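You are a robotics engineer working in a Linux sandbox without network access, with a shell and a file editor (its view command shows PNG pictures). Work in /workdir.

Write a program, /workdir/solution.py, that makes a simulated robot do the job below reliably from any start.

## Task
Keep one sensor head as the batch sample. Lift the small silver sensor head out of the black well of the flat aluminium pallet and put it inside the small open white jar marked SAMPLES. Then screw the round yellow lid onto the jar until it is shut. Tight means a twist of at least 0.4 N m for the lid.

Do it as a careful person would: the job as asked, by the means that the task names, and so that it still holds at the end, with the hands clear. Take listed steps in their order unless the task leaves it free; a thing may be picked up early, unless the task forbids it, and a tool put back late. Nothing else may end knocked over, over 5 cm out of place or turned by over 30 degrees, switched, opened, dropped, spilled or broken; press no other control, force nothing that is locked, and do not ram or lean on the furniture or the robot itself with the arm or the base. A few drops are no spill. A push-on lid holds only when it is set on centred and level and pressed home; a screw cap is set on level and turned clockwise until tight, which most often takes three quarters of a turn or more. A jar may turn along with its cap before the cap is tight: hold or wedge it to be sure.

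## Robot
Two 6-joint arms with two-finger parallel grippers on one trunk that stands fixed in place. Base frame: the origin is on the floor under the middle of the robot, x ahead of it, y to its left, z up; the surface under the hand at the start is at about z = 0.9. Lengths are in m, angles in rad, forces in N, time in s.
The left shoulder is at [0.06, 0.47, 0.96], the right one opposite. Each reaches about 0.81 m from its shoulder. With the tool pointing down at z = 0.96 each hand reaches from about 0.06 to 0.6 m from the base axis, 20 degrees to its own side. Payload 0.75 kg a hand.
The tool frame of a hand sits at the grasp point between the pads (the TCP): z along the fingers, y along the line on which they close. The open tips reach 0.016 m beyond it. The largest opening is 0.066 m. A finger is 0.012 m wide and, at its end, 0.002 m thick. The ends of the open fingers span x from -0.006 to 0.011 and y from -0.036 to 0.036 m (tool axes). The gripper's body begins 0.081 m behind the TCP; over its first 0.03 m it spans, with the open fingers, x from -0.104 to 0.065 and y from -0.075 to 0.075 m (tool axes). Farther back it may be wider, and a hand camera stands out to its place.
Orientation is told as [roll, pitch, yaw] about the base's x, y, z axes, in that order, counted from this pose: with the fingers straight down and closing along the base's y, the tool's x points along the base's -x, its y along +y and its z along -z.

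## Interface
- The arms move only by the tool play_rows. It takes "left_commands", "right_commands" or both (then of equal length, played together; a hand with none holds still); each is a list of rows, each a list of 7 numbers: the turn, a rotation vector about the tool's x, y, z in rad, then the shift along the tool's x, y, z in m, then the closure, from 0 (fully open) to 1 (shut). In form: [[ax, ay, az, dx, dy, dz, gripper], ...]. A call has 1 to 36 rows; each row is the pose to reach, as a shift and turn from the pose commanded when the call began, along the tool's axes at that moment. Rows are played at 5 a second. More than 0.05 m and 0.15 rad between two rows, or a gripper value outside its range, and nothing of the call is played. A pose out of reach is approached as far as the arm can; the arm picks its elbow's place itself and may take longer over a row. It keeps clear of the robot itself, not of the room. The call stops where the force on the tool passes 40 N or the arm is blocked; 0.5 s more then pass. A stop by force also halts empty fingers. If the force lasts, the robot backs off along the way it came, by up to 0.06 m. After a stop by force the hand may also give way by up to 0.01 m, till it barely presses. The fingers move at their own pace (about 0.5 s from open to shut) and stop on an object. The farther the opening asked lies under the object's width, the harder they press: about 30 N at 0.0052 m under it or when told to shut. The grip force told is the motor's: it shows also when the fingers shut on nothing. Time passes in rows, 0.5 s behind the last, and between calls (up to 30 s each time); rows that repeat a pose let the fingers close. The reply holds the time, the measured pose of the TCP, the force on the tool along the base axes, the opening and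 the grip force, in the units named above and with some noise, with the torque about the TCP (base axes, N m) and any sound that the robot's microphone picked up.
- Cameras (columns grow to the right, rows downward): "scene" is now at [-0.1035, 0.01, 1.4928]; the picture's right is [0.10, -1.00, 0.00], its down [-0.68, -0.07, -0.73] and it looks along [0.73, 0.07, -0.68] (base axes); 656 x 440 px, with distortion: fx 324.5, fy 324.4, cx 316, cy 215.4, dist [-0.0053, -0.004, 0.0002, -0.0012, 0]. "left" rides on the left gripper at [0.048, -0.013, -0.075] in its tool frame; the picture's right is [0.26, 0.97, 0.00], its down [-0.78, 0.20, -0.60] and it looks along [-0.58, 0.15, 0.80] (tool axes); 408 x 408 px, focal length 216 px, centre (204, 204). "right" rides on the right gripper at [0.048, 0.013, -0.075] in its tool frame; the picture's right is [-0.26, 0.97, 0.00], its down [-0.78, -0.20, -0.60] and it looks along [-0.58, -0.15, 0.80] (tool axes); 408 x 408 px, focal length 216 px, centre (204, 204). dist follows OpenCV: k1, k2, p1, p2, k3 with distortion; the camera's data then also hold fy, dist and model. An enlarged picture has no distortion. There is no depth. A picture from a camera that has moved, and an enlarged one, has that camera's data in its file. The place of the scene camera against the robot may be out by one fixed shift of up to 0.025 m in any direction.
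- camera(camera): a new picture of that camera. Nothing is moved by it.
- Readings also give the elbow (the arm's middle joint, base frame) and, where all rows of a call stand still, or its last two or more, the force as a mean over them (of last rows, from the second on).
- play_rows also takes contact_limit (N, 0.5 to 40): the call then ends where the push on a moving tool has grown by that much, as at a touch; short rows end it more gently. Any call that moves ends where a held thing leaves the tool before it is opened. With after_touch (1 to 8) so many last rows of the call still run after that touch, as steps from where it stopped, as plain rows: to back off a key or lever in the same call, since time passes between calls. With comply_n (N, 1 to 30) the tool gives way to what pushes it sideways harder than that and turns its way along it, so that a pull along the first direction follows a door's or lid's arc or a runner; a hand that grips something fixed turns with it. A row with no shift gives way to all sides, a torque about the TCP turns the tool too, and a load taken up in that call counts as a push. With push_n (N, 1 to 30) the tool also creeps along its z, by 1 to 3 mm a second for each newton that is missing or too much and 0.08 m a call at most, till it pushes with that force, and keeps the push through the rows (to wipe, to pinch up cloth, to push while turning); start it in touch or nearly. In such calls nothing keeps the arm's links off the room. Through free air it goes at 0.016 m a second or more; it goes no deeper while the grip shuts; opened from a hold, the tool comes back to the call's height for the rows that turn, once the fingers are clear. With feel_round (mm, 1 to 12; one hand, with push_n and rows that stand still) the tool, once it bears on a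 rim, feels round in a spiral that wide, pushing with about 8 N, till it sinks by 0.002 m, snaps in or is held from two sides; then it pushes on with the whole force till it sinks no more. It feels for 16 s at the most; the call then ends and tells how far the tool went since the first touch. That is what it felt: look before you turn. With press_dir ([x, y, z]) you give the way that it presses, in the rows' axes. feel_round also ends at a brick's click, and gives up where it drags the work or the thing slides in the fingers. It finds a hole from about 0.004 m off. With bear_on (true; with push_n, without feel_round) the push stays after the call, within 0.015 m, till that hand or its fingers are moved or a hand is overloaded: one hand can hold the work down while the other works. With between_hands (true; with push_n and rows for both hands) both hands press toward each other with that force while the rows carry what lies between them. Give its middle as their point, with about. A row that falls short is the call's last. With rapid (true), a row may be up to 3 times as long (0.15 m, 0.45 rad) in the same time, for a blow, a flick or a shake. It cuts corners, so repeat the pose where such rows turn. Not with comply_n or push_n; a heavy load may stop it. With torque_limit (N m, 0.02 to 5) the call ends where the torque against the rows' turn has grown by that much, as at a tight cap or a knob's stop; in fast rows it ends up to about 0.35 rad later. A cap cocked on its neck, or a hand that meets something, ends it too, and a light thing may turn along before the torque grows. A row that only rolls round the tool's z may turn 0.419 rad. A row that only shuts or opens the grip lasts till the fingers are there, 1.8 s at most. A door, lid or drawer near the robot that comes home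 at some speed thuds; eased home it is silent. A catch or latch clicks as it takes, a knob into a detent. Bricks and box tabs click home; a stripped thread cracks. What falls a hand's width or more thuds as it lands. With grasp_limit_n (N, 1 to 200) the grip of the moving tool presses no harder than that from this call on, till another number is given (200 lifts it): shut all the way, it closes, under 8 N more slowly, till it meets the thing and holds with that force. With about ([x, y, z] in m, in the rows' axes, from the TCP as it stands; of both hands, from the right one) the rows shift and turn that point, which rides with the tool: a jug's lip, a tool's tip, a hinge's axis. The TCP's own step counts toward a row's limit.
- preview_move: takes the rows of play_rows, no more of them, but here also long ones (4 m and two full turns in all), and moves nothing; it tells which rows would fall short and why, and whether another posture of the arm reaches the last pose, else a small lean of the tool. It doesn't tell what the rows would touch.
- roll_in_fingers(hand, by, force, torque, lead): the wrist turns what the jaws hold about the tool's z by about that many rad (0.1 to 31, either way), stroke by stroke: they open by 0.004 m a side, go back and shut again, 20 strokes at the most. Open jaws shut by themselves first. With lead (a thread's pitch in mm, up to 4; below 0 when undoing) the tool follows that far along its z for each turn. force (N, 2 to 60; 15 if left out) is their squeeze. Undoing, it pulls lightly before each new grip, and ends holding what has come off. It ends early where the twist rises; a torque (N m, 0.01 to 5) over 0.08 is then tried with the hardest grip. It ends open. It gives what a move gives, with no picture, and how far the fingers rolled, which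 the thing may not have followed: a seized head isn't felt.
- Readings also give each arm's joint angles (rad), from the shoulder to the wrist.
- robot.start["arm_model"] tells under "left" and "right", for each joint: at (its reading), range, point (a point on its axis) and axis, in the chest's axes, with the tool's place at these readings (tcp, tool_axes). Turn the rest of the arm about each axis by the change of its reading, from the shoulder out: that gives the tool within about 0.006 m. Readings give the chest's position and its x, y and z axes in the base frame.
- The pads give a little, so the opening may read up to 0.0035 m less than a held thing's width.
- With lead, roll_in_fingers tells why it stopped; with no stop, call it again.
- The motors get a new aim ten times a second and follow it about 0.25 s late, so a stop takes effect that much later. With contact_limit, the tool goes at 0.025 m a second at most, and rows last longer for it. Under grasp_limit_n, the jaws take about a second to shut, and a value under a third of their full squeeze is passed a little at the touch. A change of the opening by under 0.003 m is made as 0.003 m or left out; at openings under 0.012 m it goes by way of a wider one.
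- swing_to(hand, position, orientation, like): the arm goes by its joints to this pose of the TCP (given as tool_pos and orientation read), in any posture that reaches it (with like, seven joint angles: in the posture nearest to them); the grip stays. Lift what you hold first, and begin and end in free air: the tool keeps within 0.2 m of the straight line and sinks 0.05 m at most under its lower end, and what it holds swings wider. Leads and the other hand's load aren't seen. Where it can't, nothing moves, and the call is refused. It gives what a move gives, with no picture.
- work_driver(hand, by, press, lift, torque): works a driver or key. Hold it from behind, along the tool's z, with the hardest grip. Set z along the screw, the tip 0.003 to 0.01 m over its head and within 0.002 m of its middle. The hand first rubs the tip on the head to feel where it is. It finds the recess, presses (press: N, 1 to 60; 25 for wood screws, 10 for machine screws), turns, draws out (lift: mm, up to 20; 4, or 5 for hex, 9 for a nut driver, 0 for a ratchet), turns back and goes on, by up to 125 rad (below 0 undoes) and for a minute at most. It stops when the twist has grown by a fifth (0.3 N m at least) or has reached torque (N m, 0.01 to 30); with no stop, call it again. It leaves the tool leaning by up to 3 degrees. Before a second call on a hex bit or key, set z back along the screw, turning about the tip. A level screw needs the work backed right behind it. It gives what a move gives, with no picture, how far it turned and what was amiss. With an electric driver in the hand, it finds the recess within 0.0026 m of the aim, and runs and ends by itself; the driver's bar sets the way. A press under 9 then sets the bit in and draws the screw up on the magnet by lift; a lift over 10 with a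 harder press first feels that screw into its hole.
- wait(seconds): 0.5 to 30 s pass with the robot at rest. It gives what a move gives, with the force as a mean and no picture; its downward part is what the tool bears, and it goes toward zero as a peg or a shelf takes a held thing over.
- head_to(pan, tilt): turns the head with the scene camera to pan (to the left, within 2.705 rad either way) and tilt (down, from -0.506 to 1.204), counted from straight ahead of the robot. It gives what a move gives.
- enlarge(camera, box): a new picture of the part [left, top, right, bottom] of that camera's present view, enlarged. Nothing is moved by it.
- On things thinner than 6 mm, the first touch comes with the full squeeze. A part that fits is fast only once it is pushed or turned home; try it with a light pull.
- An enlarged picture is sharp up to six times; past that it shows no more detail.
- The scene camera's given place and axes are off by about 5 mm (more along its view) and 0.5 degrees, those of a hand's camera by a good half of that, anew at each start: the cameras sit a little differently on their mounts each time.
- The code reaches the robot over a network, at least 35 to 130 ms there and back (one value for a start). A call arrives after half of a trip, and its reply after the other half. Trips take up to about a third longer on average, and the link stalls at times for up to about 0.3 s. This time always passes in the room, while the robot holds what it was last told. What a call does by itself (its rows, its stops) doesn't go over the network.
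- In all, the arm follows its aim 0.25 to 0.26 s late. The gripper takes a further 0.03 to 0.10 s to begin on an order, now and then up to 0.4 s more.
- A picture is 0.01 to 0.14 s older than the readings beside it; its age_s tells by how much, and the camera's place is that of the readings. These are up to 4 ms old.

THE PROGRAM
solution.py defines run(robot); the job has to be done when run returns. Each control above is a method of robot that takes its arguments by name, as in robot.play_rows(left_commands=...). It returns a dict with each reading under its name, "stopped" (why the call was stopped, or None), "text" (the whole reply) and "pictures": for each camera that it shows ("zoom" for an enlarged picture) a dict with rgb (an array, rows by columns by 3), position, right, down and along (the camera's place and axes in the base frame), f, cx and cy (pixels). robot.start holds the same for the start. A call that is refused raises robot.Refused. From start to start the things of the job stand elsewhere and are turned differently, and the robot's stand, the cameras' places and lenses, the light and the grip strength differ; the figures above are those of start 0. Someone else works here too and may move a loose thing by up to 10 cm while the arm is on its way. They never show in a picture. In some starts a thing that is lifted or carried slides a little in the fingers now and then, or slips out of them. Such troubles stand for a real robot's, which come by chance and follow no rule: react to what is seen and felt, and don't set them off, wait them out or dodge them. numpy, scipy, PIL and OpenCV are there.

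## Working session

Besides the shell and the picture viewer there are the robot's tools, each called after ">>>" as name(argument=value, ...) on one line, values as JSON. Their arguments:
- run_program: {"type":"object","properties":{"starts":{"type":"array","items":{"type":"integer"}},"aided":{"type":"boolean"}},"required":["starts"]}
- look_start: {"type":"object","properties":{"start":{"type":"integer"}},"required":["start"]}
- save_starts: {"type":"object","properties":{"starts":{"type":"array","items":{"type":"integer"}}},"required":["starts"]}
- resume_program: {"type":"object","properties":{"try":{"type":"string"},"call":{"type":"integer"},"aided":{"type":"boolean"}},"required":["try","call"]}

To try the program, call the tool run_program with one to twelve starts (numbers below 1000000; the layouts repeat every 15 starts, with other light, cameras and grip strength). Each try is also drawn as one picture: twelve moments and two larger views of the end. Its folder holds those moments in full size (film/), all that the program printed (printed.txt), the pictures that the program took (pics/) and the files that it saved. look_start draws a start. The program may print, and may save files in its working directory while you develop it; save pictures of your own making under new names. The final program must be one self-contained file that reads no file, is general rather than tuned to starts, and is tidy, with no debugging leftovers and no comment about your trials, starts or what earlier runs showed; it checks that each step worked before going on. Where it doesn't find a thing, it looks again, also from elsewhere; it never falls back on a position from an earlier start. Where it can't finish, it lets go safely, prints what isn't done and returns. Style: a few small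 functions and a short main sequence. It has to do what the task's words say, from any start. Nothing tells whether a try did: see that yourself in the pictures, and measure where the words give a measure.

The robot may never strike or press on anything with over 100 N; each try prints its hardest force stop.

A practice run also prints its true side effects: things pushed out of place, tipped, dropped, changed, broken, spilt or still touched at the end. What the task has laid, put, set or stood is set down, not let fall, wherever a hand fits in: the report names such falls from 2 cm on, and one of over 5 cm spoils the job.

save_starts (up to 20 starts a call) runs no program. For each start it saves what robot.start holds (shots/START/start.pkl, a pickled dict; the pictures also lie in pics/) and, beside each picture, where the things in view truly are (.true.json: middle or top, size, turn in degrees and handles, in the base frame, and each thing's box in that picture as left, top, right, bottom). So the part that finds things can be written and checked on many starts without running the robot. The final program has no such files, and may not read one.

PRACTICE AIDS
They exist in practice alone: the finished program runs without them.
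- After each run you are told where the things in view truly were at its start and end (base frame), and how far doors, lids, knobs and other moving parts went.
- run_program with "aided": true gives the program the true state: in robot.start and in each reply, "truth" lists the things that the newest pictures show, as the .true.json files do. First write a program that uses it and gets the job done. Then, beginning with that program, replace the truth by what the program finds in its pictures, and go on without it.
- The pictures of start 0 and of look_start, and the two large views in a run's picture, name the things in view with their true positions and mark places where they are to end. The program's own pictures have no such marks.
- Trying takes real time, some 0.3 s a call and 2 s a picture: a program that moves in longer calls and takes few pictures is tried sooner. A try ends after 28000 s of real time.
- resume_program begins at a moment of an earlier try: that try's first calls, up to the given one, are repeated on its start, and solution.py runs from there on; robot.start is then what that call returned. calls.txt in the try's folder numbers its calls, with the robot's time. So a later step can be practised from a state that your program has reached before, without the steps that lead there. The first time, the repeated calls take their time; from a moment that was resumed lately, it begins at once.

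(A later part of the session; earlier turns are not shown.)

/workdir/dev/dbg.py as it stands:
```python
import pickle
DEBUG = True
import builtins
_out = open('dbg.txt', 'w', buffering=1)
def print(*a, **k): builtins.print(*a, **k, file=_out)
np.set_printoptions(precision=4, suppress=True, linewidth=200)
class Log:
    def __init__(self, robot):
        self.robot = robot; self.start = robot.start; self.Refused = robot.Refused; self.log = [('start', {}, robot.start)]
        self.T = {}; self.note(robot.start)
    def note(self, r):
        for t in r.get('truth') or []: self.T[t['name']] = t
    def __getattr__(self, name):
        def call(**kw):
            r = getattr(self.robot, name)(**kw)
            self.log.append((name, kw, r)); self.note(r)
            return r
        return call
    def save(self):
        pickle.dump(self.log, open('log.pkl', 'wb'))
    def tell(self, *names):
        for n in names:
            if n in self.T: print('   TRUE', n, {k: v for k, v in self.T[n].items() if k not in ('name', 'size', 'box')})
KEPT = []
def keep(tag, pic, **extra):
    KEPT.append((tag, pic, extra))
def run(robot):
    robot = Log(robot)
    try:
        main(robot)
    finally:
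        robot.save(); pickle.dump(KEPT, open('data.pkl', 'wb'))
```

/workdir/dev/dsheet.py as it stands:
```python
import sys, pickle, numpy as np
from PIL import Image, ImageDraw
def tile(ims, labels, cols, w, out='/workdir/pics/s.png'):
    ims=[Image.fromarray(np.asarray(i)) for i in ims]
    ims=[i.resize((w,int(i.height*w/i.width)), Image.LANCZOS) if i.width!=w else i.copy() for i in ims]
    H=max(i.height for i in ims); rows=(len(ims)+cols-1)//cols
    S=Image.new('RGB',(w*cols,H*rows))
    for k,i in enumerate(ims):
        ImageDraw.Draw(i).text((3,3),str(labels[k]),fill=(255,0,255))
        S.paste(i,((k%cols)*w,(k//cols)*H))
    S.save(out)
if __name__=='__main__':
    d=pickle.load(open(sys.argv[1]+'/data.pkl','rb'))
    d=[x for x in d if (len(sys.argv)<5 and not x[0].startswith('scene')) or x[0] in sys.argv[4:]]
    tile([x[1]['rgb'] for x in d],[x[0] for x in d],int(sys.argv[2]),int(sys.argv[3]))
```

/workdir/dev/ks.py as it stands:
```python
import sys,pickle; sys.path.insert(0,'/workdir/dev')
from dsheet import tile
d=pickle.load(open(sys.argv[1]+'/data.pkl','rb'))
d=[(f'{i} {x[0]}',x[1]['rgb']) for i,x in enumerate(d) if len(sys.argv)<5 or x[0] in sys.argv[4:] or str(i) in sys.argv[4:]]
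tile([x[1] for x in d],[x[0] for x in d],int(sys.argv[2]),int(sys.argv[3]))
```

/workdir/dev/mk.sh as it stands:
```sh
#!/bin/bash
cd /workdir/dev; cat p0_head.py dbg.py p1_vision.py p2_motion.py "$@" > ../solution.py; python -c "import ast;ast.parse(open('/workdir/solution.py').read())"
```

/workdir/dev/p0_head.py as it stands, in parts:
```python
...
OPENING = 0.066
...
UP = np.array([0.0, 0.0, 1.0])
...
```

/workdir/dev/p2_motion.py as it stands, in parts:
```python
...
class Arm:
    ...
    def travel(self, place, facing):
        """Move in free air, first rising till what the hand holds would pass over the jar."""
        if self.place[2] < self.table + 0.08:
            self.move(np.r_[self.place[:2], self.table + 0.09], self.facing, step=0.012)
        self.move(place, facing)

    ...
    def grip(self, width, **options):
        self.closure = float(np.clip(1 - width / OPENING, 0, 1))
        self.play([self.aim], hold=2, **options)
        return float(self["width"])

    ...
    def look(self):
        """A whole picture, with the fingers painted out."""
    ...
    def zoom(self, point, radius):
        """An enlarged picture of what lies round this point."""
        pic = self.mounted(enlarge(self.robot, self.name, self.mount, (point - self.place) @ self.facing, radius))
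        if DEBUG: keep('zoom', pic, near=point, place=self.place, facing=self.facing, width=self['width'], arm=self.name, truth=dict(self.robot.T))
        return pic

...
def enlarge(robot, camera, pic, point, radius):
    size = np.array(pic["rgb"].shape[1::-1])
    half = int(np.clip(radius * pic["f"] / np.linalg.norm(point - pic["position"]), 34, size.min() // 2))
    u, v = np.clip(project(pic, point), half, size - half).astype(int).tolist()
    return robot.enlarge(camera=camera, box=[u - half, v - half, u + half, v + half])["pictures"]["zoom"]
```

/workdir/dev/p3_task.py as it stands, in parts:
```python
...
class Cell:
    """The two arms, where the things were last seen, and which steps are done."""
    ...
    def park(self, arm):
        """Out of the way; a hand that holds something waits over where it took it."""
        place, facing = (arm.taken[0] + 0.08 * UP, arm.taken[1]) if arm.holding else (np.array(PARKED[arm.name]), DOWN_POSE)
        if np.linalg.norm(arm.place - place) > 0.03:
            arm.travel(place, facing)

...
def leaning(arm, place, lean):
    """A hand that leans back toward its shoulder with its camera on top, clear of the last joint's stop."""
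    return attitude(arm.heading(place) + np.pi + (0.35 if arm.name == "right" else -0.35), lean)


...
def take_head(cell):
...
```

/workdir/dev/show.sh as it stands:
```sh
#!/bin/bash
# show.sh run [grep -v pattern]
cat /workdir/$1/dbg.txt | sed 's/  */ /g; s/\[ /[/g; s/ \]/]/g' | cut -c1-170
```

```bash
cd /workdir; dev/show.sh runs/017_start6 | head -90
```

```text
== bag_head 2
lid score 0.8395646
survey lid [0.402 0.025 0.912]
head score 0.8788099
survey sensor head [0.46 -0.215 0.926]
jar score 0.015452152
jar score 1.0
survey jar [0.314 -0.118 0.948]
 mv r t=13 to [0.29 -0.2031 1.0064] err [-1.6 -0.2 -3.] rot [-4. 9. -1.] way [1 1 1 1 -1 1] lead [2 2 0 3 -3 0] el 2.22 Fz 7.2 w 0.066
camera shift None
 mv r t=14 to [0.34 -0.2031 1.0164] err [-4.8 -1.3 -5.2] rot [-11. 13. -2.] way [-1 1 -1 1 1 -1] lead [-10 6 -22 12 5 -17] el 2.08 Fz -5.6 w 0.066
camera shift [0.0027 -0.0011 0.0009]
jar score 1.0
jar shares [1. 0.51 0.6]
sight right jar [0.3177 -0.0927 0.9448] axis [-0.0594 0.0365 0.9976] rel [-0.0175 0.1117 -0.0664]
overreach right jar -0.20836420029419678
 mv r t=17 to [0.4122 -0.2774 0.997] err [3.5 -2.9 -0.5] rot [-5. -5. -7.] way [-1 1 -1 -1 -1 1] lead [-3 1 -18 2 1 0] el 2.00 Fz -2.1 w 0.066
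head score 0.98625135
21.036464209801153 14.470031708917897
sight right sensor head [0.4659 -0.1845 0.9228] axis [-0.0149 0.9999 0.] rel [0.0502 0.0958 -0.0737]
 mv r t=20 to [0.466 -0.1929 0.9719] err [-0.1 0.4 0.3] rot [5. -6. 7.] way [1 1 -1 1 1 -1] lead [2 2 -21 6 9 -2] el 1.52 Fz -4.4 w 0.036
20.56542260060064 13.801446366080611
sight right sensor head [0.4679 -0.1865 0.9228] axis [-0.0147 0.9999 0.] rel [0.002 0.006 -0.0494]
 mv r t=22 to [0.468 -0.1949 0.9459] err [0.9 0.4 -0.8] rot [-1. 9. 4.] way [-1 1 1 1 -1 -1] lead [-1 -7 12 5 -12 -2] el 1.55 Fz 7.0 w 0.036
20.367659728063412 13.805796917098922
sight right sensor head [0.468 -0.1867 0.9228] axis [-0.0294 0.9996 0.] rel [-0.0009 0.0078 -0.0223]
 mv r t=23 to [0.4681 -0.1951 0.9329] err [-0.5 -0.7 -0.6] rot [2. 3. -2.] way [0 1 1 1 -1 -1] lead [1 -6 8 1 -10 0] el 1.59 Fz 7.1 w 0.036
 mv r t=24 to [0.4681 -0.1951 0.93] err [0.4 -0.2 -0.6] rot [-1. 1. -3.] way [1 1 0 -1 -1 -1] lead [3 -7 8 3 -9 -3] el 1.59 Fz 5.9 w 0.036
 mv r t=25 to [0.4681 -0.1951 0.9276] err [-0.1 -0.8 -0.2] rot [-3. -1. -4.] way [0 1 1 1 -1 -1] lead [3 -3 4 5 -7 -5] el 1.60 Fz 5.7 w 0.036
 mv r t=26 to [0.4681 -0.1951 0.9253] err [0.3 -0.7 1.6] rot [-3. -2. -4.] way [0 1 0 1 -1 -1] lead [3 -2 4 7 -11 -8] el 1.60 Fz 9.2 w 0.036
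 mv r t=30 to [0.4682 -0.1939 0.9868] err [-0.1 1.3 3.5] rot [8. -7. 10.] way [0 -1 -1 -1 1 1] lead [1 -47 -17 -4 6 12] el 1.48 Fz -10.0 w 0.012
 mv r t=32 to [0.2982 -0.1689 1.0158] err [1.1 -1.5 3.8] rot [7. -6. -11.] way [1 -1 1 -1 -1 1] lead [6 -37 7 -1 -9 4] el 2.00 Fz 4.5 w 0.012
jar score 1.0
jar shares [1. 0.42 0.58]
sight right jar [0.3197 -0.0894 0.949] axis [-0.0087 -0.0235 0.9997] rel [0.0204 0.081 -0.0706]
 mv r t=34 to [0.3056 -0.1447 0.9805] err [-1.7 -0.2 0.3] rot [2. -7. 0.] way [1 1 1 1 -1 -1] lead [0 1 -1 8 0 -6] el 2.03 Fz 8.0 w 0.012
jar shares [1. 0.37 0.54]
sight right jar [0.3178 -0.0877 0.9481] axis [0.002 -0.0068 1.] rel [0.0139 0.0572 -0.0327]
 mv r t=37 to [0.3157 -0.0959 0.9712] err [0.2 -1.5 -0.9] rot [-8. 2. 1.] way [1 1 -1 -1 -1 1] lead [2 1 -16 4 -8 2] el 1.88 Fz -2.2 w 0.012
 mv r t=38 to [0.3157 -0.0959 0.9712] err [-0.2 0.5 0.2] rot [-0. 5. -2.] way [1 0 0 1 -1 -1] lead [2 -1 -13 5 -12 -9] el 1.88 Fz -1.4 w 0.012
jar shares [0.48 0. 0.26]
partly (array([0.3187, -0.0879, 0.9533]), array([0.0001, 0. , 1.])) [0.3178 -0.0877 0.9481]
 mv r t=39 to [0.3157 -0.0959 0.9532] err [0.5 2.4 2.1] rot [10. -6. 7.] way [0 1 1 1 -1 -1] lead [2 1 3 -5 -6 6] el 1.91 Fz 9.2 w 0.012
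 mv r t=40 to [0.3157 -0.0959 0.9532] err [0.3 1.6 1.8] rot [9. 3. -5.] way [0 0 1 -1 1 1] lead [2 2 5 -6 8 4] el 1.91 Fz 6.5 w 0.012
 mv r t=41 to [0.3157 -0.0959 0.9532] err [-0.1 1.4 2.] rot [5. -3. -3.] way [0 0 1 -1 1 1] lead [0 4 7 -5 11 -2] el 1.91 Fz 11.7 w 0.0118
 mv r t=42 to [0.3157 -0.0959 0.9532] err [0.4 0.8 1.8] rot [8. 3. -7.] way [-1 1 1 1 1 -1] lead [0 3 8 -13 13 5] el 1.91 Fz 12.2 w 0.0118
 TRUE sensor head {'centre': [0.322, -0.094, 0.944], 'yaw': -107.0, 'tilt': 2, 'foot_top_z': [0.939, 0.95]}
 TRUE sample jar {'centre': [0.322, -0.096, 0.924], 'yaw': 30.0, 'tilt': 1, 'foot_top_z': [0.899, 0.949]}
 mv r t=49 to [0.3163 -0.0958 0.9954] err [-0.8 -0.9 -0.6] rot [-7. 4. 7.] way [0 -1 -1 -1 1 1] lead [1 -38 -14 -5 2 3] el 1.83 Fz -10.7 w 0.0168
jar shares [1. 0. 0.48]
sight right jar [0.3183 -0.0896 0.9494] axis [0.0008 0.0073 1.] rel [0.0029 0.0074 -0.0477]
 TRUE sensor head {'centre': [0.317, -0.097, 0.909], 'yaw': -104.0, 'tilt': 0, 'foot_top_z': [0.904, 0.914]}
 TRUE sample jar {'centre': [0.321, -0.098, 0.924], 'yaw': 30.0, 'tilt': 0, 'foot_top_z': [0.9, 0.948]}
== start_lid 52
 mv r t=58 to [0.28 -0.38 1.13] err [-2.2 -0.8 4.7] rot [6. -15. -11.] way [-1 -1 -1 -1 1 -1] lead [-1 -24 -9 -4 -1 -7] el 1.74 Fz -9.7 w 0.0658
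 mv l t=63 to [0.2812 0.0149 1.0494] err [-0.2 -0.1 -5.7] rot [14. 5. -2.] way [1 1 -1 0 1 1] lead [3 -4 -9 0 2 5] el 0.75 Fz -11.0 w 0.066
camera shift [0.0001 -0.0022 -0.0047]
jar score 0.0026735107
 mv l t=65 to [0.3113 0.0378 1.0594] err [-0.9 1.6 4.2] rot [-5. -2. -1.] way [-1 -1 -1 1 1 -1] lead [-4 -39 -13 4 1 -3] el 0.75 Fz 1.3 w 0.066
jar score 0.0028987213
 mv l t=67 to [0.2599 0.0117 1.0594] err [-1.6 -2.8 -0.1] rot [-3. 3. 1.] way [1 1 -1 0 1 1] lead [-1 -14 3 0 -4 -1] el 0.73 Fz -11.1 w 0.066
jar score 0.002898094
 mv l t=68 to [0.242 0.0043 1.0594] err [0.9 -0.5 -3.2] rot [11. 2. 0.] way [1 -1 1 -1 -1 1] lead [0 -52 17 -2 -13 0] el 0.74 Fz 8.4 w 0.066
jar score 0.0033476662
 mv l t=70 to [0.3006 0.0317 1.0594] err [0.7 -0.1 4.2] rot [-15. -8. 3.] way [-1 -1 -1 1 -1 -1] lead [-3 -41 -3 4 -2 -5] el 0.76 Fz -9.2 w 0.066
jar score 0.00404594
TROUBLE: the jar isn't where it was
 TRUE lid {'centre': [0.41, 0.05, 0.906], 'yaw': -90.0, 'tilt': 0, 'foot_top_z': [0.9, 0.912]}
 TRUE sample jar {'centre': [0.321, -0.098, 0.924], 'yaw': 30.0, 'tilt': 0, 'foot_top_z': [0.9, 0.948]}
 TRUE sensor head {'centre': [0.317, -0.097, 0.909], 'yaw': -104.0, 'tilt': 0, 'foot_top_z': [0.904, 0.914]}
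== start_lid 69
 mv l t=76 to [0.28 0.36 1.13] err [-2.4 0.1 -0.9] rot [-7. -9. -2.] way [-1 -1 1 0 1 -1] lead [-5 -26 2 1 8 -6] el 1.71 Fz 5.4 w 0.066
jar score 0.017108317
jar score 1.0
survey jar [0.313 -0.121 0.948]
 mv l t=84 to [0.2684 0.008 1.048] err [0.8 4.9 2.2] rot [7. -2. 0.] way [1 1 -1 -1 1 1] lead [4 1 -20 3 5 4] el 0.77 Fz -11.1 w 0.066
jar score 0.03438664
 mv l t=85 to [0.2983 0.0295 1.058] err [2.4 -0.7 -2.] rot [-2. -2. -2.] way [-1 -1 -1 1 1 -1] lead [-2 -30 -20 5 12 -1] el 0.75 Fz -5.7 w 0.066
jar score 0.025236271
 mv l t=87 to [0.2488 0.0061 1.058] err [-1.3 -0.7 -4.2] rot [11. 6. 0.] way [1 1 -1 0 1 1] lead [1 -8 -19 3 8 1] el 0.75 Fz -10.8 w 0.066
jar score 0.06827287
 mv l t=89 to [0.2301 -0.0011 1.058] err [1.3 -3. 2.5] rot [-11. -3. -1.] way [1 -1 0 -1 -1 1] lead [2 -41 9 1 -7 2] el 0.72 Fz -9.7 w 0.066
jar score 0.088246256
 mv l t=91 to [0.286 0.023 1.058] err [-3.6 0.2 -4.] rot [12. 10. -4.] way [-1 1 1 0 1 -1] lead [-7 -10 -8 -2 5 -3] el 0.76 Fz 4.0 w 0.066
jar score 0.030954015
TROUBLE: the jar isn't where it was
 TRUE lid {'centre': [0.41, 0.05, 0.906], 'yaw': -90.0, 'tilt': 0, 'foot_top_z': [0.9, 0.912]}
 TRUE sample jar {'centre': [0.321, -0.098, 0.924], 'yaw': 30.0, 'tilt': 0, 'foot_top_z': [0.9, 0.948]}
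 TRUE sensor head {'centre': [0.317, -0.097, 0.909], 'yaw': -104.0, 'tilt': 0, 'foot_top_z': [0.904, 0.914]}
== start_lid 88
```

```bash
cd /workdir; dev/show.sh runs/017_start20 | grep -v ' mv ' | tail -70; ls runs/017_start20; cat runs/017_start20/printed.txt
```

```text
sight right jar [0.337 0.0938 0.944] axis [0.0013 -0.0012 1.] rel [0.0056 0.0556 -0.0324]
jar shares [0.53 0. 0.29]
partly (array([0.3361, 0.0943, 0.9447]), array([0., 0., 1.])) [0.337 0.0938 0.944]
 TRUE sensor head {'centre': [0.335, 0.093, 0.945], 'yaw': -95.0, 'tilt': 1, 'foot_top_z': [0.94, 0.95]}
 TRUE sample jar {'centre': [0.334, 0.094, 0.925], 'yaw': -176.0, 'tilt': 3, 'foot_top_z': [0.899, 0.95]}
jar shares [1. 0. 0.47]
sight right jar [0.3362 0.0931 0.9448] axis [0.0001 0.008 1.] rel [0.0024 0.0101 -0.036]
 TRUE sensor head {'centre': [0.334, 0.092, 0.909], 'yaw': -94.0, 'tilt': 0, 'foot_top_z': [0.904, 0.914]}
 TRUE sample jar {'centre': [0.334, 0.094, 0.924], 'yaw': -175.0, 'tilt': 0, 'foot_top_z': [0.9, 0.948]}
== start_lid 55
camera shift [-0.001 0.0008 0.001]
jar score 1.0
jar shares [1. 0. 0.64]
sight left jar [0.3335 0.095 0.9489] axis [0.0244 -0.013 0.9996] rel [0.0092 -0.031 -0.0888]
overreach left jar -0.060985063788456695
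lid score 0.9896466
sight left lid [0.4101 0.1545 0.9125] axis [-0.0065 0.0315 0.9995] rel [-0.0231 -0.0007 -0.1008]
overreach left lid -0.07468111358516344
lid score 0.99282354
sight left lid [0.41 0.1537 0.9121] axis [0.0036 -0.0092 1.] rel [-0.0287 -0.0205 -0.104]
sight left lid [0.4096 0.1521 0.912] axis [-0.0111 -0.004 0.9999] rel [-0.0003 0.0003 -0.0525]
sight left lid [0.4096 0.152 0.9118] axis [-0.0047 -0.0082 1.] rel [-0.0008 -0.0015 -0.0262]
jar score 1.0
jar shares [1. 0. 0.7]
sight left jar [0.3334 0.0951 0.9483] axis [0.0175 -0.0082 0.9998] rel [0.0093 -0.033 -0.1043]
jar shares [1. 0. 0.53]
sight left jar [0.3331 0.0952 0.949] axis [0.0026 0.0008 1.] rel [0.0087 -0.0347 -0.0479]
held shares [np.float64(0.4666666666666667), np.float64(0.2777777777777778)]
held [0.0006 0.0003 0.0078] [-0.0093 -0.0035 -1.]
jar shares [0. 0.31 0.4]
off [-0.0024 0.0006 0.0219]
jar shares [0. 0.13 0.34]
off [0.0003 0.0002 0.0166]
sunk 0.006650984524632975
 TRUE lid {'centre': [0.334, 0.093, 0.948], 'yaw': -15.0, 'tilt': 1, 'foot_top_z': [0.942, 0.955]}
 TRUE sample jar {'centre': [0.334, 0.093, 0.924], 'yaw': -175.0, 'tilt': 0, 'foot_top_z': [0.9, 0.948]}
 TRUE lid {'centre': [0.335, 0.091, 0.947], 'yaw': 160.0, 'tilt': 0, 'foot_top_z': [0.941, 0.953]}
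 TRUE sample jar {'centre': [0.335, 0.091, 0.924], 'yaw': 174.0, 'tilt': 0, 'foot_top_z': [0.9, 0.948]}
== tighten_lid 98
lid score 0.993754
held shares [np.float64(0.4777777777777778), np.float64(0.17777777777777778)]
sight left shut jar [0.3379 0.093 0.9521] axis [0.0141 -0.0533 0.9985] rel [-0.0037 0.034 -0.0987]
held shares [np.float64(0.4777777777777778), np.float64(0.3)]
sight left shut jar [0.3357 0.0938 0.9528] axis [-0.0006 0.0078 1.] rel [-0.0014 0.0034 -0.0533]
held shares [np.float64(0.4666666666666667), np.float64(0.3)]
sight left shut jar [0.3353 0.0946 0.9527] axis [-0.0067 0.0322 0.9995] rel [-0.0008 0.0007 -0.0261]
tilted score 1.9132025 [0. -0.001 0.]
tilted score 1.9118316 [0. 0.001 0.]
 TRUE lid {'centre': [0.338, 0.118, 0.956], 'yaw': 162.0, 'tilt': 28, 'foot_top_z': [0.939, 0.974]}
 TRUE sample jar {'centre': [0.338, 0.107, 0.936], 'yaw': 174.0, 'tilt': 28, 'foot_top_z': [0.903, 0.97]}
twist 0.34 0.12
twist 0.41 0.02
twist 0.55 0.11
twist 0.69 0.05
twist 0.83 0.07
twist 0.97 0.11
twist 0.14 0.15
twist 0.21 0.17
twist 0.28 -0.02
twist 0.42 0.01
twist 0.56 0.38
twist 0.63 0.47
twist final 0.47
 TRUE lid {'centre': [0.338, 0.119, 0.957], 'yaw': 79.0, 'tilt': 27, 'foot_top_z': [0.94, 0.973]}
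 TRUE sample jar {'centre': [0.338, 0.109, 0.937], 'yaw': 174.0, 'tilt': 27, 'foot_top_z': [0.904, 0.971]}
== return_jar 149
END
 TRUE lid {'centre': [0.335, 0.093, 0.946], 'yaw': 78.0, 'tilt': 0, 'foot_top_z': [0.94, 0.952]}
 TRUE sample jar {'centre': [0.335, 0.093, 0.924], 'yaw': 172.0, 'tilt': 0, 'foot_top_z': [0.9, 0.948]}
 TRUE sensor head {'centre': [0.34, 0.102, 0.909], 'yaw': -96.0, 'tilt': 0, 'foot_top_z': [0.904, 0.914]}
calls.txt
data.pkl
dbg.txt
film
film.png
log.pkl
pics
printed.txt
solution.py
```

```bash
cd /workdir; cat > dev/tw.py <<'EOF'
import sys,pickle,numpy as np
np.set_printoptions(precision=3,suppress=True,linewidth=200)
log=pickle.load(open(sys.argv[1]+'/log.pkl','rb'))
a,b=int(sys.argv[2]),int(sys.argv[3])
for i,(n,kw,r) in enumerate(log):
    if a<=i<=b and 'left_moment' in r:
        T={t['name']:t for t in r.get('truth') or []}
        print(i,n,list(kw)[:1],'t%.1f'%r['t'],'q6 %.3f'%r['left_joint angles'][6],'M',r['left_moment'],'F',r['left_force'],'w',r['left_width'],r['left_grasp_force'],'| R M',r['right_moment'],'w',r['right_width'],r['right_grasp_force'],r['stopped'] or '', r.get('sound',''))
EOF
python dev/tw.py runs/017_start20 118 142; tail -5 runs/017_start20/calls.txt
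```

```text
119 play_rows ['right_commands'] t134.0 q6 -0.871 M [0.17, 0.13, -0.12] F [7.6, -7.3, -1.3] w 0.0424 32.8 | R M [-0.3, 0.34, 0.17] w 0.0659 0.1  
120 play_rows ['right_commands'] t135.4 q6 -0.871 M [0.14, 0.09, -0.01] F [7.7, -5.0, -1.4] w 0.0424 33.3 | R M [-0.49, 0.33, 0.17] w 0.0505 33.3  
122 play_rows ['left_commands'] t136.7 q6 -1.002 M [-0.04, -0.11, 0.2] F [4.5, -3.6, -4.2] w 0.0424 33.0 | R M [-0.42, 0.22, 0.15] w 0.0505 33.5  
123 play_rows ['left_commands'] t137.6 q6 -1.077 M [0.34, 0.05, -0.03] F [9.1, -7.9, -0.5] w 0.0424 33.0 | R M [-0.39, 0.21, 0.11] w 0.0505 32.7  
124 play_rows ['left_commands'] t138.8 q6 -1.215 M [-0.13, -0.36, 0.32] F [1.4, -1.7, -6.2] w 0.0424 33.2 | R M [-0.39, 0.25, 0.07] w 0.0505 33.4  
125 play_rows ['left_commands'] t140.0 q6 -1.356 M [-0.01, -0.42, 0.27] F [0.8, -1.3, -5.7] w 0.0424 33.0 | R M [-0.34, 0.25, 0.06] w 0.0505 33.6  
126 play_rows ['left_commands'] t141.2 q6 -1.501 M [0.17, 0.0, 0.07] F [4.9, -3.5, -2.4] w 0.0424 32.7 | R M [-0.24, 0.19, 0.04] w 0.0505 32.8  
127 play_rows ['left_commands'] t142.3 q6 -1.634 M [0.08, -0.02, 0.13] F [4.6, -2.3, -4.2] w 0.0424 32.8 | R M [-0.22, 0.2, 0.02] w 0.0505 32.9  
128 play_rows ['left_commands'] t143.7 q6 -1.635 M [-0.16, -0.3, 0.19] F [0.1, 0.9, -5.3] w 0.0535 0.1 | R M [-0.13, 0.22, 0.06] w 0.0505 33.1  
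129 play_rows ['left_commands'] t146.1 q6 -0.681 M [-0.16, -0.34, 0.11] F [0.5, 0.2, -4.6] w 0.0535 0.0 | R M [-0.14, 0.22, 0.05] w 0.0505 33.1  
130 play_rows ['left_commands'] t147.5 q6 -0.677 M [-0.23, -0.35, 0.25] F [-3.9, 3.1, -2.2] w 0.0424 33.3 | R M [-0.19, 0.17, 0.13] w 0.0505 33.0  
131 play_rows ['left_commands'] t148.6 q6 -0.806 M [-0.05, 0.02, 0.16] F [0.2, 2.1, -0.5] w 0.0424 32.6 | R M [-0.24, 0.15, 0.07] w 0.0505 32.8  
132 play_rows ['left_commands'] t149.6 q6 -0.876 M [-0.14, -0.12, 0.26] F [-1.6, 1.8, -0.2] w 0.0424 32.7 | R M [-0.25, 0.15, 0.03] w 0.0505 32.4  
133 play_rows ['left_commands'] t150.6 q6 -0.951 M [0.26, 0.01, -0.04] F [2.3, -1.4, 0.5] w 0.0424 32.9 | R M [-0.18, 0.11, 0.07] w 0.0505 32.4  
134 play_rows ['left_commands'] t151.8 q6 -1.091 M [0.43, 0.26, -0.15] F [4.2, -3.1, -1.4] w 0.0424 32.6 | R M [-0.1, 0.06, 0.02] w 0.0505 32.7  
135 play_rows ['left_commands'] t152.9 q6 -1.210 M [-0.12, -0.09, 0.48] F [-3.6, 2.1, -1.1] w 0.0424 33.3 | R M [-0.2, 0.0, -0.06] w 0.0505 32.8  
136 play_rows ['left_commands'] t153.9 q6 -1.274 M [-0.18, -0.1, 0.6] F [-3.7, 2.7, -1.3] w 0.0424 33.1 | R M [-0.28, -0.09, -0.18] w 0.0505 33.0  
137 play_rows ['left_commands'] t154.9 q6 -1.347 M [0.34, 0.33, 0.34] F [2.7, -2.4, -0.3] w 0.0424 32.8 | R M [-0.32, -0.05, -0.23] w 0.0505 33.0  
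138 play_rows ['left_commands'] t155.9 q6 -1.344 M [0.14, 0.36, -0.09] F [3.1, -1.2, -0.4] w 0.0424 32.8 | R M [-0.08, 0.05, 0.0] w 0.0505 32.8  
140 play_rows ['right_commands'] t157.3 q6 -1.344 M [0.21, 0.29, -0.15] F [3.5, -2.0, -0.3] w 0.0424 32.9 | R M [-0.23, 0.07, 0.12] w 0.0656 0.0  
141 play_rows ['right_commands'] t159.3 q6 -1.344 M [0.18, 0.23, -0.13] F [3.6, -2.3, -0.8] w 0.0424 32.3 | R M [0.35, -0.16, -0.17] w 0.0656 0.1  
142 play_rows ['right_commands'] t160.5 q6 -1.344 M [0.18, 0.19, -0.11] F [2.8, -1.5, 0.0] w 0.0424 33.3 | R M [0.35, -0.18, -0.13] w 0.0656 0.0  
147 170.2 s play_rows
148 172.5 s play_rows
149 174.4 s play_rows
150 180.4 s play_rows
151 180.5 s camera
```

```bash
cd /workdir; python dev/ks.py runs/017_start6 4 400 look; python - <<'EOF'
import pickle
d=pickle.load(open('/workdir/runs/017_start6/data.pkl','rb'))
print([(i,x[0]) for i,x in enumerate(d)][:40])
EOF
```

```text
[(0, 'scene'), (1, 'scene'), (2, 'scene'), (3, 'scene'), (4, 'zoom'), (5, 'zoom'), (6, 'zoom'), (7, 'zoom'), (8, 'look'), (9, 'zoom'), (10, 'look'), (11, 'zoom'), (12, 'zoom'), (13, 'zoom'), (14, 'look'), (15, 'zoom'), (16, 'zoom'), (17, 'zoom'), (18, 'zoom'), (19, 'zoom'), (20, 'zoom'), (21, 'zoom'), (22, 'look'), (23, 'look'), (24, 'look'), (25, 'look'), (26, 'look'), (27, 'look'), (28, 'look'), (29, 'scene'), (30, 'scene'), (31, 'scene'), (32, 'look'), (33, 'look'), (34, 'look'), (35, 'look'), (36, 'look'), (37, 'look'), (38, 'look'), (39, 'scene')]
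```

```bash
cd /workdir; python dev/ks.py runs/017_start6 4 400 22 23 24 25 26 27 28 29
```

```text
(no output)
```

View /workdir/pics/s.png

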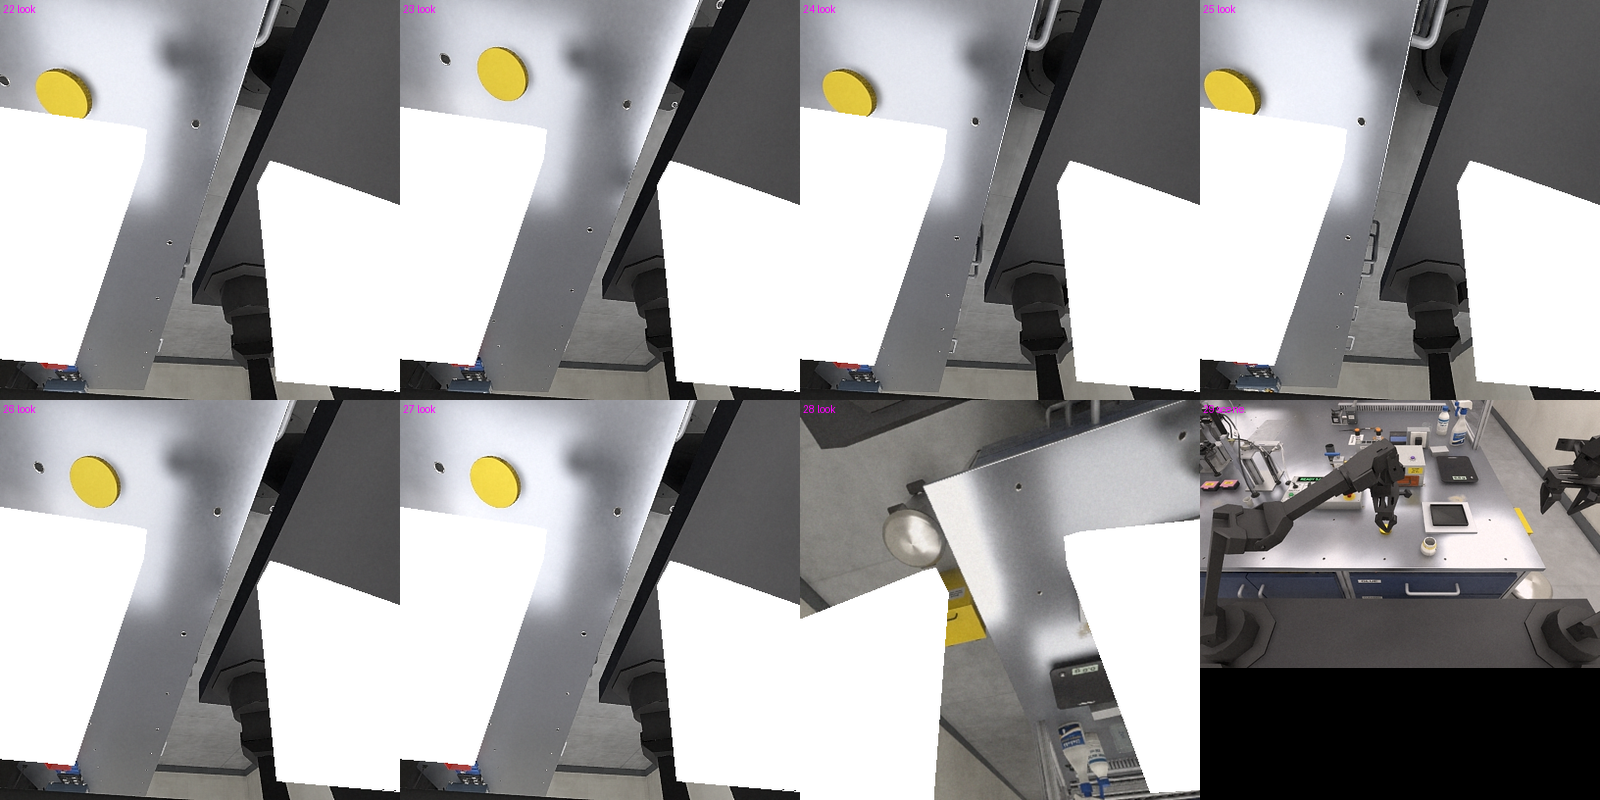

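```bash
cd /workdir; dev/show.sh runs/017_start3 | head -64; python dev/ks.py runs/017_start3 5 320 6 7 8 9 10 11 12 13 14 15 16 17 18 19 20
```

```text
== bag_head 2
lid score 0.8213374
survey lid [0.398 0.14 0.912]
head score 0.9754777
survey sensor head [0.455 -0.104 0.926]
jar score 1.0
survey jar [0.421 0.064 0.948]
 mv r t=14 to [0.3996 -0.0218 1.0064] err [-1.1 -0.7 -9.5] rot [-11. 16. 1.] way [1 1 -1 1 -1 1] lead [5 -7 -14 -2 -4 7] el 1.42 Fz -1.4 w 0.0661
camera shift [0.0011 0.0001 -0.0005]
jar score 0.94530284
jar shares [0.79 0.5 0.58]
sight right jar [0.4348 0.0752 0.952] axis [-0.0002 -0.0288 0.9996] rel [0.0363 0.0977 -0.0449]
overreach right jar -0.004145184710968919
 mv r t=17 to [0.4191 -0.174 0.997] err [-0.5 -2.4 4.4] rot [2. -9. -3.] way [-1 -1 1 -1 1 -1] lead [-2 -36 1 0 5 -6] el 1.76 Fz 0.2 w 0.0661
head score 0.9801674
20.577851526970722 14.138945554499806
sight right sensor head [0.4715 -0.0911 0.93] axis [0.0256 0.9997 0.] rel [0.0529 0.0853 -0.0714]
 mv r t=21 to [0.4713 -0.0995 0.9791] err [-0.5 -0. -0.5] rot [-5. -0. 6.] way [1 1 -1 1 1 -1] lead [4 -8 -12 2 0 -3] el 1.23 Fz -3.6 w 0.0361
43.79999399781242 43.7999926507473
head score 0.26705313
TROUBLE: the sensor head has been moved
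 TRUE lid {'centre': [0.41, 0.15, 0.906], 'yaw': -90.0, 'tilt': 0, 'foot_top_z': [0.9, 0.912]}
 TRUE sample jar {'centre': [0.433, 0.075, 0.924], 'yaw': 91.0, 'tilt': 0, 'foot_top_z': [0.9, 0.948]}
 TRUE sensor head {'centre': [0.495, -0.135, 0.921], 'yaw': -89.0, 'tilt': 0, 'foot_top_z': [0.916, 0.926]}
== bag_head 27
 mv r t=25 to [0.471 -0.0993 0.994] err [0.5 0.5 -2.7] rot [-3. 4. -2.] way [0 -1 -1 -1 1 1] lead [3 -42 -9 1 -1 5] el 1.19 Fz -8.1 w 0.0661
 mv r t=26 to [0.4128 -0.0104 1.0105] err [-2. 0.8 -1.] rot [-1. 7. -2.] way [1 -1 1 -1 -1 1] lead [1 -43 -1 0 -6 -2] el 1.34 Fz 2.0 w 0.0661
jar score 1.0
jar shares [1. 0.47 0.58]
sight right jar [0.4348 0.0758 0.9524] axis [0.0011 -0.0024 1.] rel [0.024 0.0854 -0.0571]
overreach right jar -0.004277276038686995
 mv r t=29 to [0.4355 -0.161 1.001] err [0.4 0.5 5.8] rot [8. -10. 4.] way [-1 -1 1 -1 1 1] lead [-1 -35 4 -3 -2 4] el 1.65 Fz 0.4 w 0.0661
head score 0.90779924
20.59999667108061 14.399995096027851
sight right sensor head [0.4943 -0.1364 0.9304] axis [0. 1. 0.] rel [0.0584 0.0241 -0.0764]
 mv r t=33 to [0.4943 -0.1448 0.9794] err [-0.6 0.7 -0.] rot [-2. -3. 2.] way [-1 1 -1 1 1 -1] lead [-4 -7 -11 5 0 -3] el 1.24 Fz -3.8 w 0.0361
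20.430560252445815 13.619380613846031
sight right sensor head [0.4952 -0.135 0.9304] axis [0.0149 0.9999 0.] rel [0.0015 0.0091 -0.049]
 mv r t=34 to [0.4952 -0.1434 0.9534] err [0.1 -1.2 -1.7] rot [-1. 3. 1.] way [-1 1 1 1 -1 -1] lead [-1 -9 2 4 -8 1] el 1.29 Fz 3.9 w 0.0361
 mv r t=35 to [0.4952 -0.1434 0.9534] err [2.3 -2.1 -1.4] rot [-4. -4. -7.] way [1 -1 -1 -1 -1 1] lead [4 -36 -11 3 -2 1] el 1.29 Fz -6.0 w 0.0361
 mv r t=36 to [0.4952 -0.1434 0.9534] err [0.3 0.2 -0.3] rot [-4. -3. -1.] way [1 -1 0 1 1 -1] lead [2 -37 -10 10 2 -4] el 1.29 Fz -5.8 w 0.0361
42.59999841451645 33.200000412762165
43.7999926507473 6.999998353421688
head score 0.2339344
TROUBLE: the sensor head has been moved
 TRUE lid {'centre': [0.41, 0.15, 0.906], 'yaw': -90.0, 'tilt': 0, 'foot_top_z': [0.9, 0.912]}
 TRUE sample jar {'centre': [0.433, 0.075, 0.924], 'yaw': 91.0, 'tilt': 0, 'foot_top_z': [0.9, 0.948]}
 TRUE sensor head {'centre': [0.495, -0.135, 0.921], 'yaw': -89.0, 'tilt': 0, 'foot_top_z': [0.916, 0.926]}
== bag_head 46
 mv r t=39 to [0.4956 -0.1429 0.9944] err [0. 0.9 -3.7] rot [0. 12. -2.] way [0 -1 -1 -1 1 1] lead [2 -47 -8 -2 -1 -2] el 1.19 Fz -8.8 w 0.0661
 mv r t=41 to [0.4128 -0.0098 1.0108] err [-0.4 -2.9 0.2] rot [-6. -3. 7.] way [1 -1 1 -1 -1 1] lead [5 -40 -5 0 -7 7] el 1.34 Fz 2.4 w 0.0661
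jar score 1.0
jar shares [1. 0.48 0.59]
sight right jar [0.4351 0.076 0.9525] axis [0.0004 0.0008 1.] rel [0.0227 0.0887 -0.0585]
overreach right jar -0.0037328965532744673
 mv r t=44 to [0.4531 -0.2015 1.0013] err [1.6 1.9 4.] rot [6. -8. -4.] way [-1 -1 1 -1 1 1] lead [-4 -39 4 2 1 -1] el 1.69 Fz 0.5 w 0.0661
head score 1.046927
20.600000396370888 13.9999995008111
sight right sensor head [0.4964 -0.1371 0.9305] axis [0. 1. 0.] rel [0.0417 0.0625 -0.0748]
 mv r t=48 to [0.4964 -0.1455 0.9796] err [-0.6 0. -0.4] rot [8. 0. -9.] way [-1 1 -1 1 1 -1] lead [-3 -2 -23 2 14 -5] el 1.25 Fz -3.9 w 0.0361
20.42459537869613 13.619378751408318
sight right sensor head [0.4956 -0.135 0.9305] axis [0.0149 0.9999 0.] rel [-0.0002 0.0105 -0.0487]
 mv r t=49 to [0.4956 -0.1434 0.9536] err [-0.4 1.1 -3.8] rot [-3. 2. 2.] way [1 1 1 1 -1 -1] lead [2 -9 3 4 -3 -4] el 1.29 Fz 6.2 w 0.0361
 mv r t=51 to [0.4956 -0.1434 0.9536] err [-3.1 -1.2 -4.4] rot [-8. 17. 7.] way [-1 -1 0 1 1 0] lead [-3 -44 0 5 1 -2] el 1.29 Fz -2.3 w 0.0361
```

View /workdir/pics/s.png

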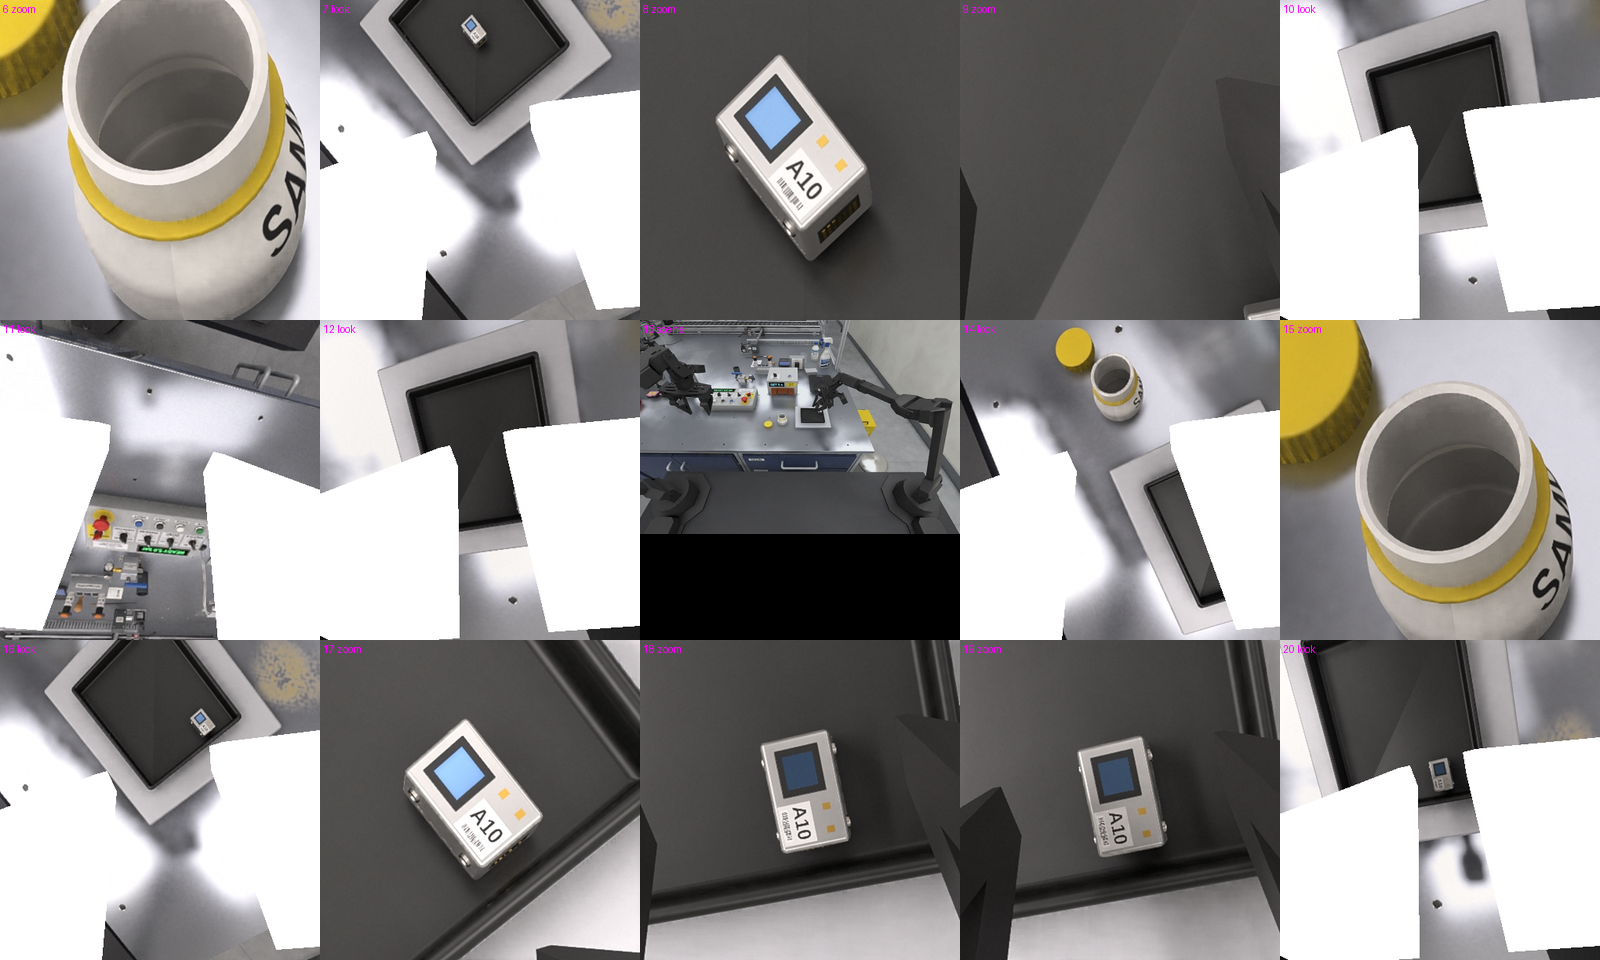

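```bash
cd /workdir; python - <<'EOF'
import pickle,sys
sys.path.insert(0,'dev')
from dsheet import tile
ims=[];names=[]
for r in ['017_start6','017_start20','017_start16']:
    d=pickle.load(open(f'runs/{r}/data.pkl','rb'))
    idx=[i for i,x in enumerate(d) if x[0]=='zoom' and x[2]['arm']=='right' and abs(x[2]['near'][2]-0.948)<0.008][:7]
    for i in idx[-5:]:
        ims.append(d[i][1]['rgb']); names.append(f'{r[4:]} {i}')
tile(ims,names,5,320)
EOF
cat dev/common.py; cat dev/dsheet.py
```

```text
import sys, glob, pickle, time; sys.path.insert(0,'/workdir/dev')
DEBUG=False
exec(open('/workdir/dev/p0_head.py').read()+open('/workdir/dev/p1_vision.py').read())
from dsheet import tile
np.set_printoptions(precision=1, suppress=True, linewidth=200)
def intool(pic,p,R):
    q=dict(pic); q['position']=R.T@(pic['position']-p)
    for k in ('right','down','along'): q[k]=R.T@pic[k]
    return q
def draw(im,pic,P,col=(255,0,0)):
    for u in project(pic,P): cv2.circle(im,(int(u[0]),int(u[1])),1,col,-1)
import sys, pickle, numpy as np
from PIL import Image, ImageDraw
def tile(ims, labels, cols, w, out='/workdir/pics/s.png'):
    ims=[Image.fromarray(np.asarray(i)) for i in ims]
    ims=[i.resize((w,int(i.height*w/i.width)), Image.LANCZOS) if i.width!=w else i.copy() for i in ims]
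    H=max(i.height for i in ims); rows=(len(ims)+cols-1)//cols
    S=Image.new('RGB',(w*cols,H*rows))
    for k,i in enumerate(ims):
        ImageDraw.Draw(i).text((3,3),str(labels[k]),fill=(255,0,255))
        S.paste(i,((k%cols)*w,(k//cols)*H))
    S.save(out)
if __name__=='__main__':
    d=pickle.load(open(sys.argv[1]+'/data.pkl','rb'))
    d=[x for x in d if (len(sys.argv)<5 and not x[0].startswith('scene')) or x[0] in sys.argv[4:]]
    tile([x[1]['rgb'] for x in d],[x[0] for x in d],int(sys.argv[2]),int(sys.argv[3]))
```

View /workdir/pics/s.png

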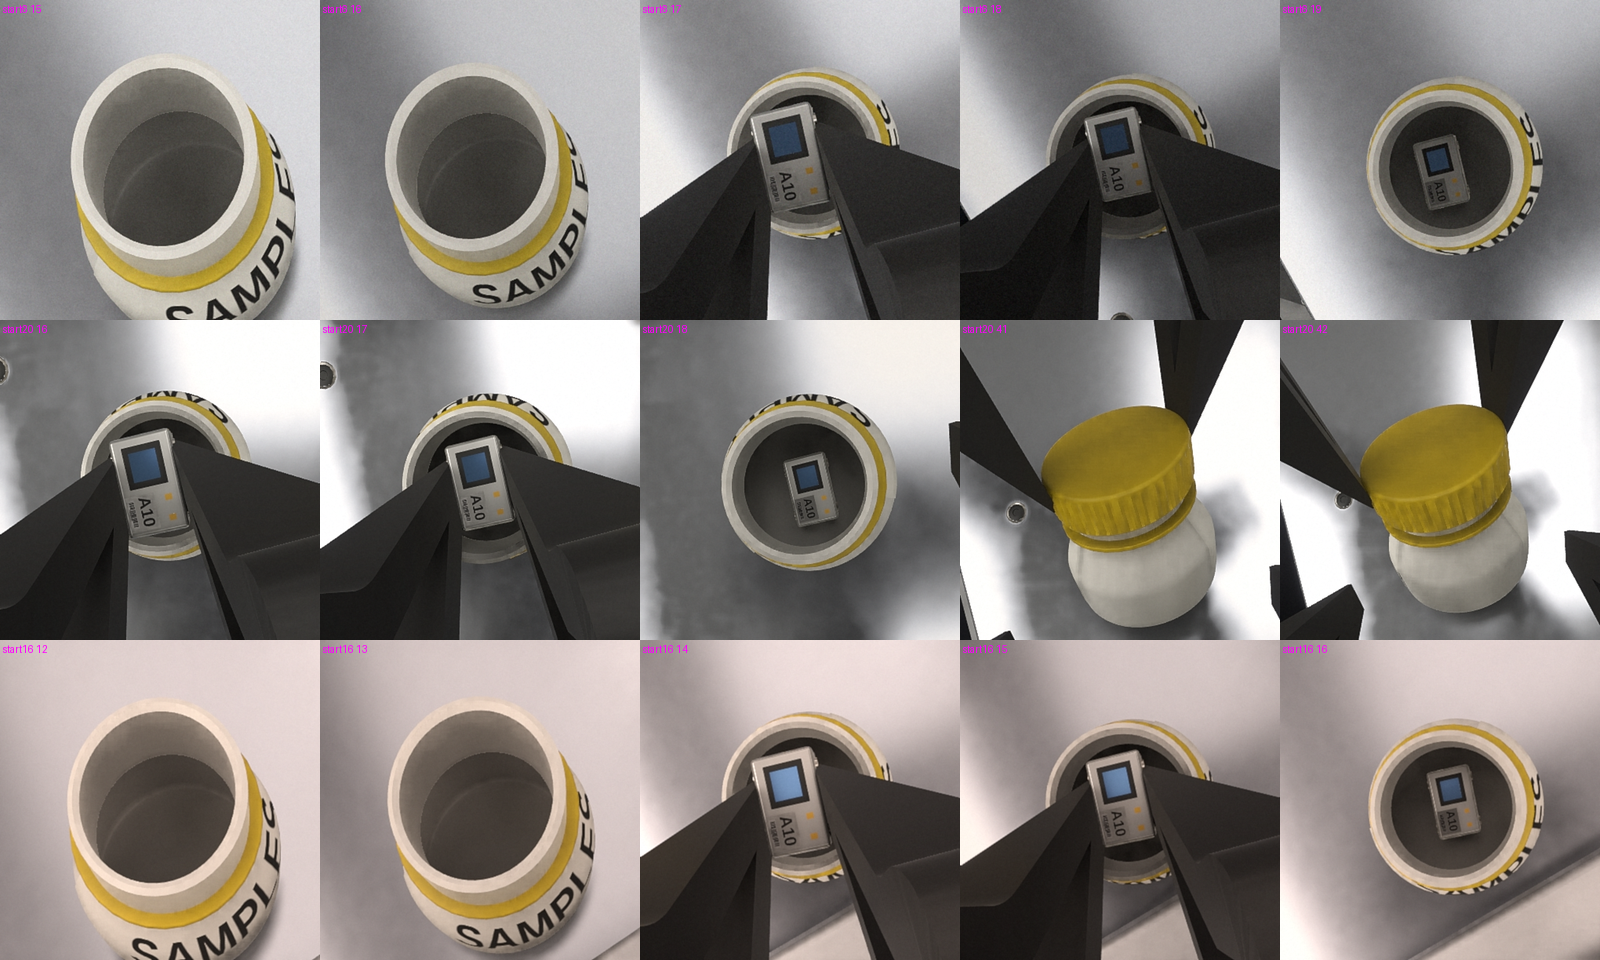

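```bash
cd /workdir; cat > dev/x3.py <<'EOF'
def main(robot):
    cell = Cell(robot)
    arm = cell.right
    for _ in range(3):
        try:
            take_head(cell); break
        except Trouble as t: print('TROUBLE', t)
    rng = np.random.default_rng(int(abs(cell.pallet[1])*1e4))
    jar = cell.tops['jar']
    spot = np.array([0.345, cell.pallet[1] + rng.uniform(-0.08, 0.02), arm.table + 0.085])
    if np.linalg.norm((spot-jar)[:2]) < 0.06: spot[1] -= 0.08
    facing = leaning(arm, spot, 0.5)
    arm.travel(spot, facing)
    arm.grip(OPENING)
    keep('scene', robot.camera(camera='scene')['pictures']['scene'])
    robot.tell('sensor head')
    top = np.array(robot.T['sensor head']['centre']) + 0.005*UP
    for off in ([0.035, 0, 0.1], [0.05, 0.03, 0.11], [0.003, 0, 0.055], [0.003, 0, 0.026]):
        arm.travel(top - facing @ off, facing)
        arm.look(); arm.zoom(top, 0.03)
    cell.park(arm)
    robot.head_to(pan=0, tilt=0.85)
    scene = robot.camera(camera="scene")["pictures"]["scene"]
    keep('scene', enlarge(robot, 'scene', scene, np.array([0.42,-0.13,0.92]), 0.22), truth=dict(robot.T))
    keep('scene', enlarge(robot, 'scene', scene, top, 0.1), truth=dict(robot.T))
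    robot.tell('sensor head')
EOF
dev/mk.sh p3_task.py x3.py
```

```text
(no output)
```

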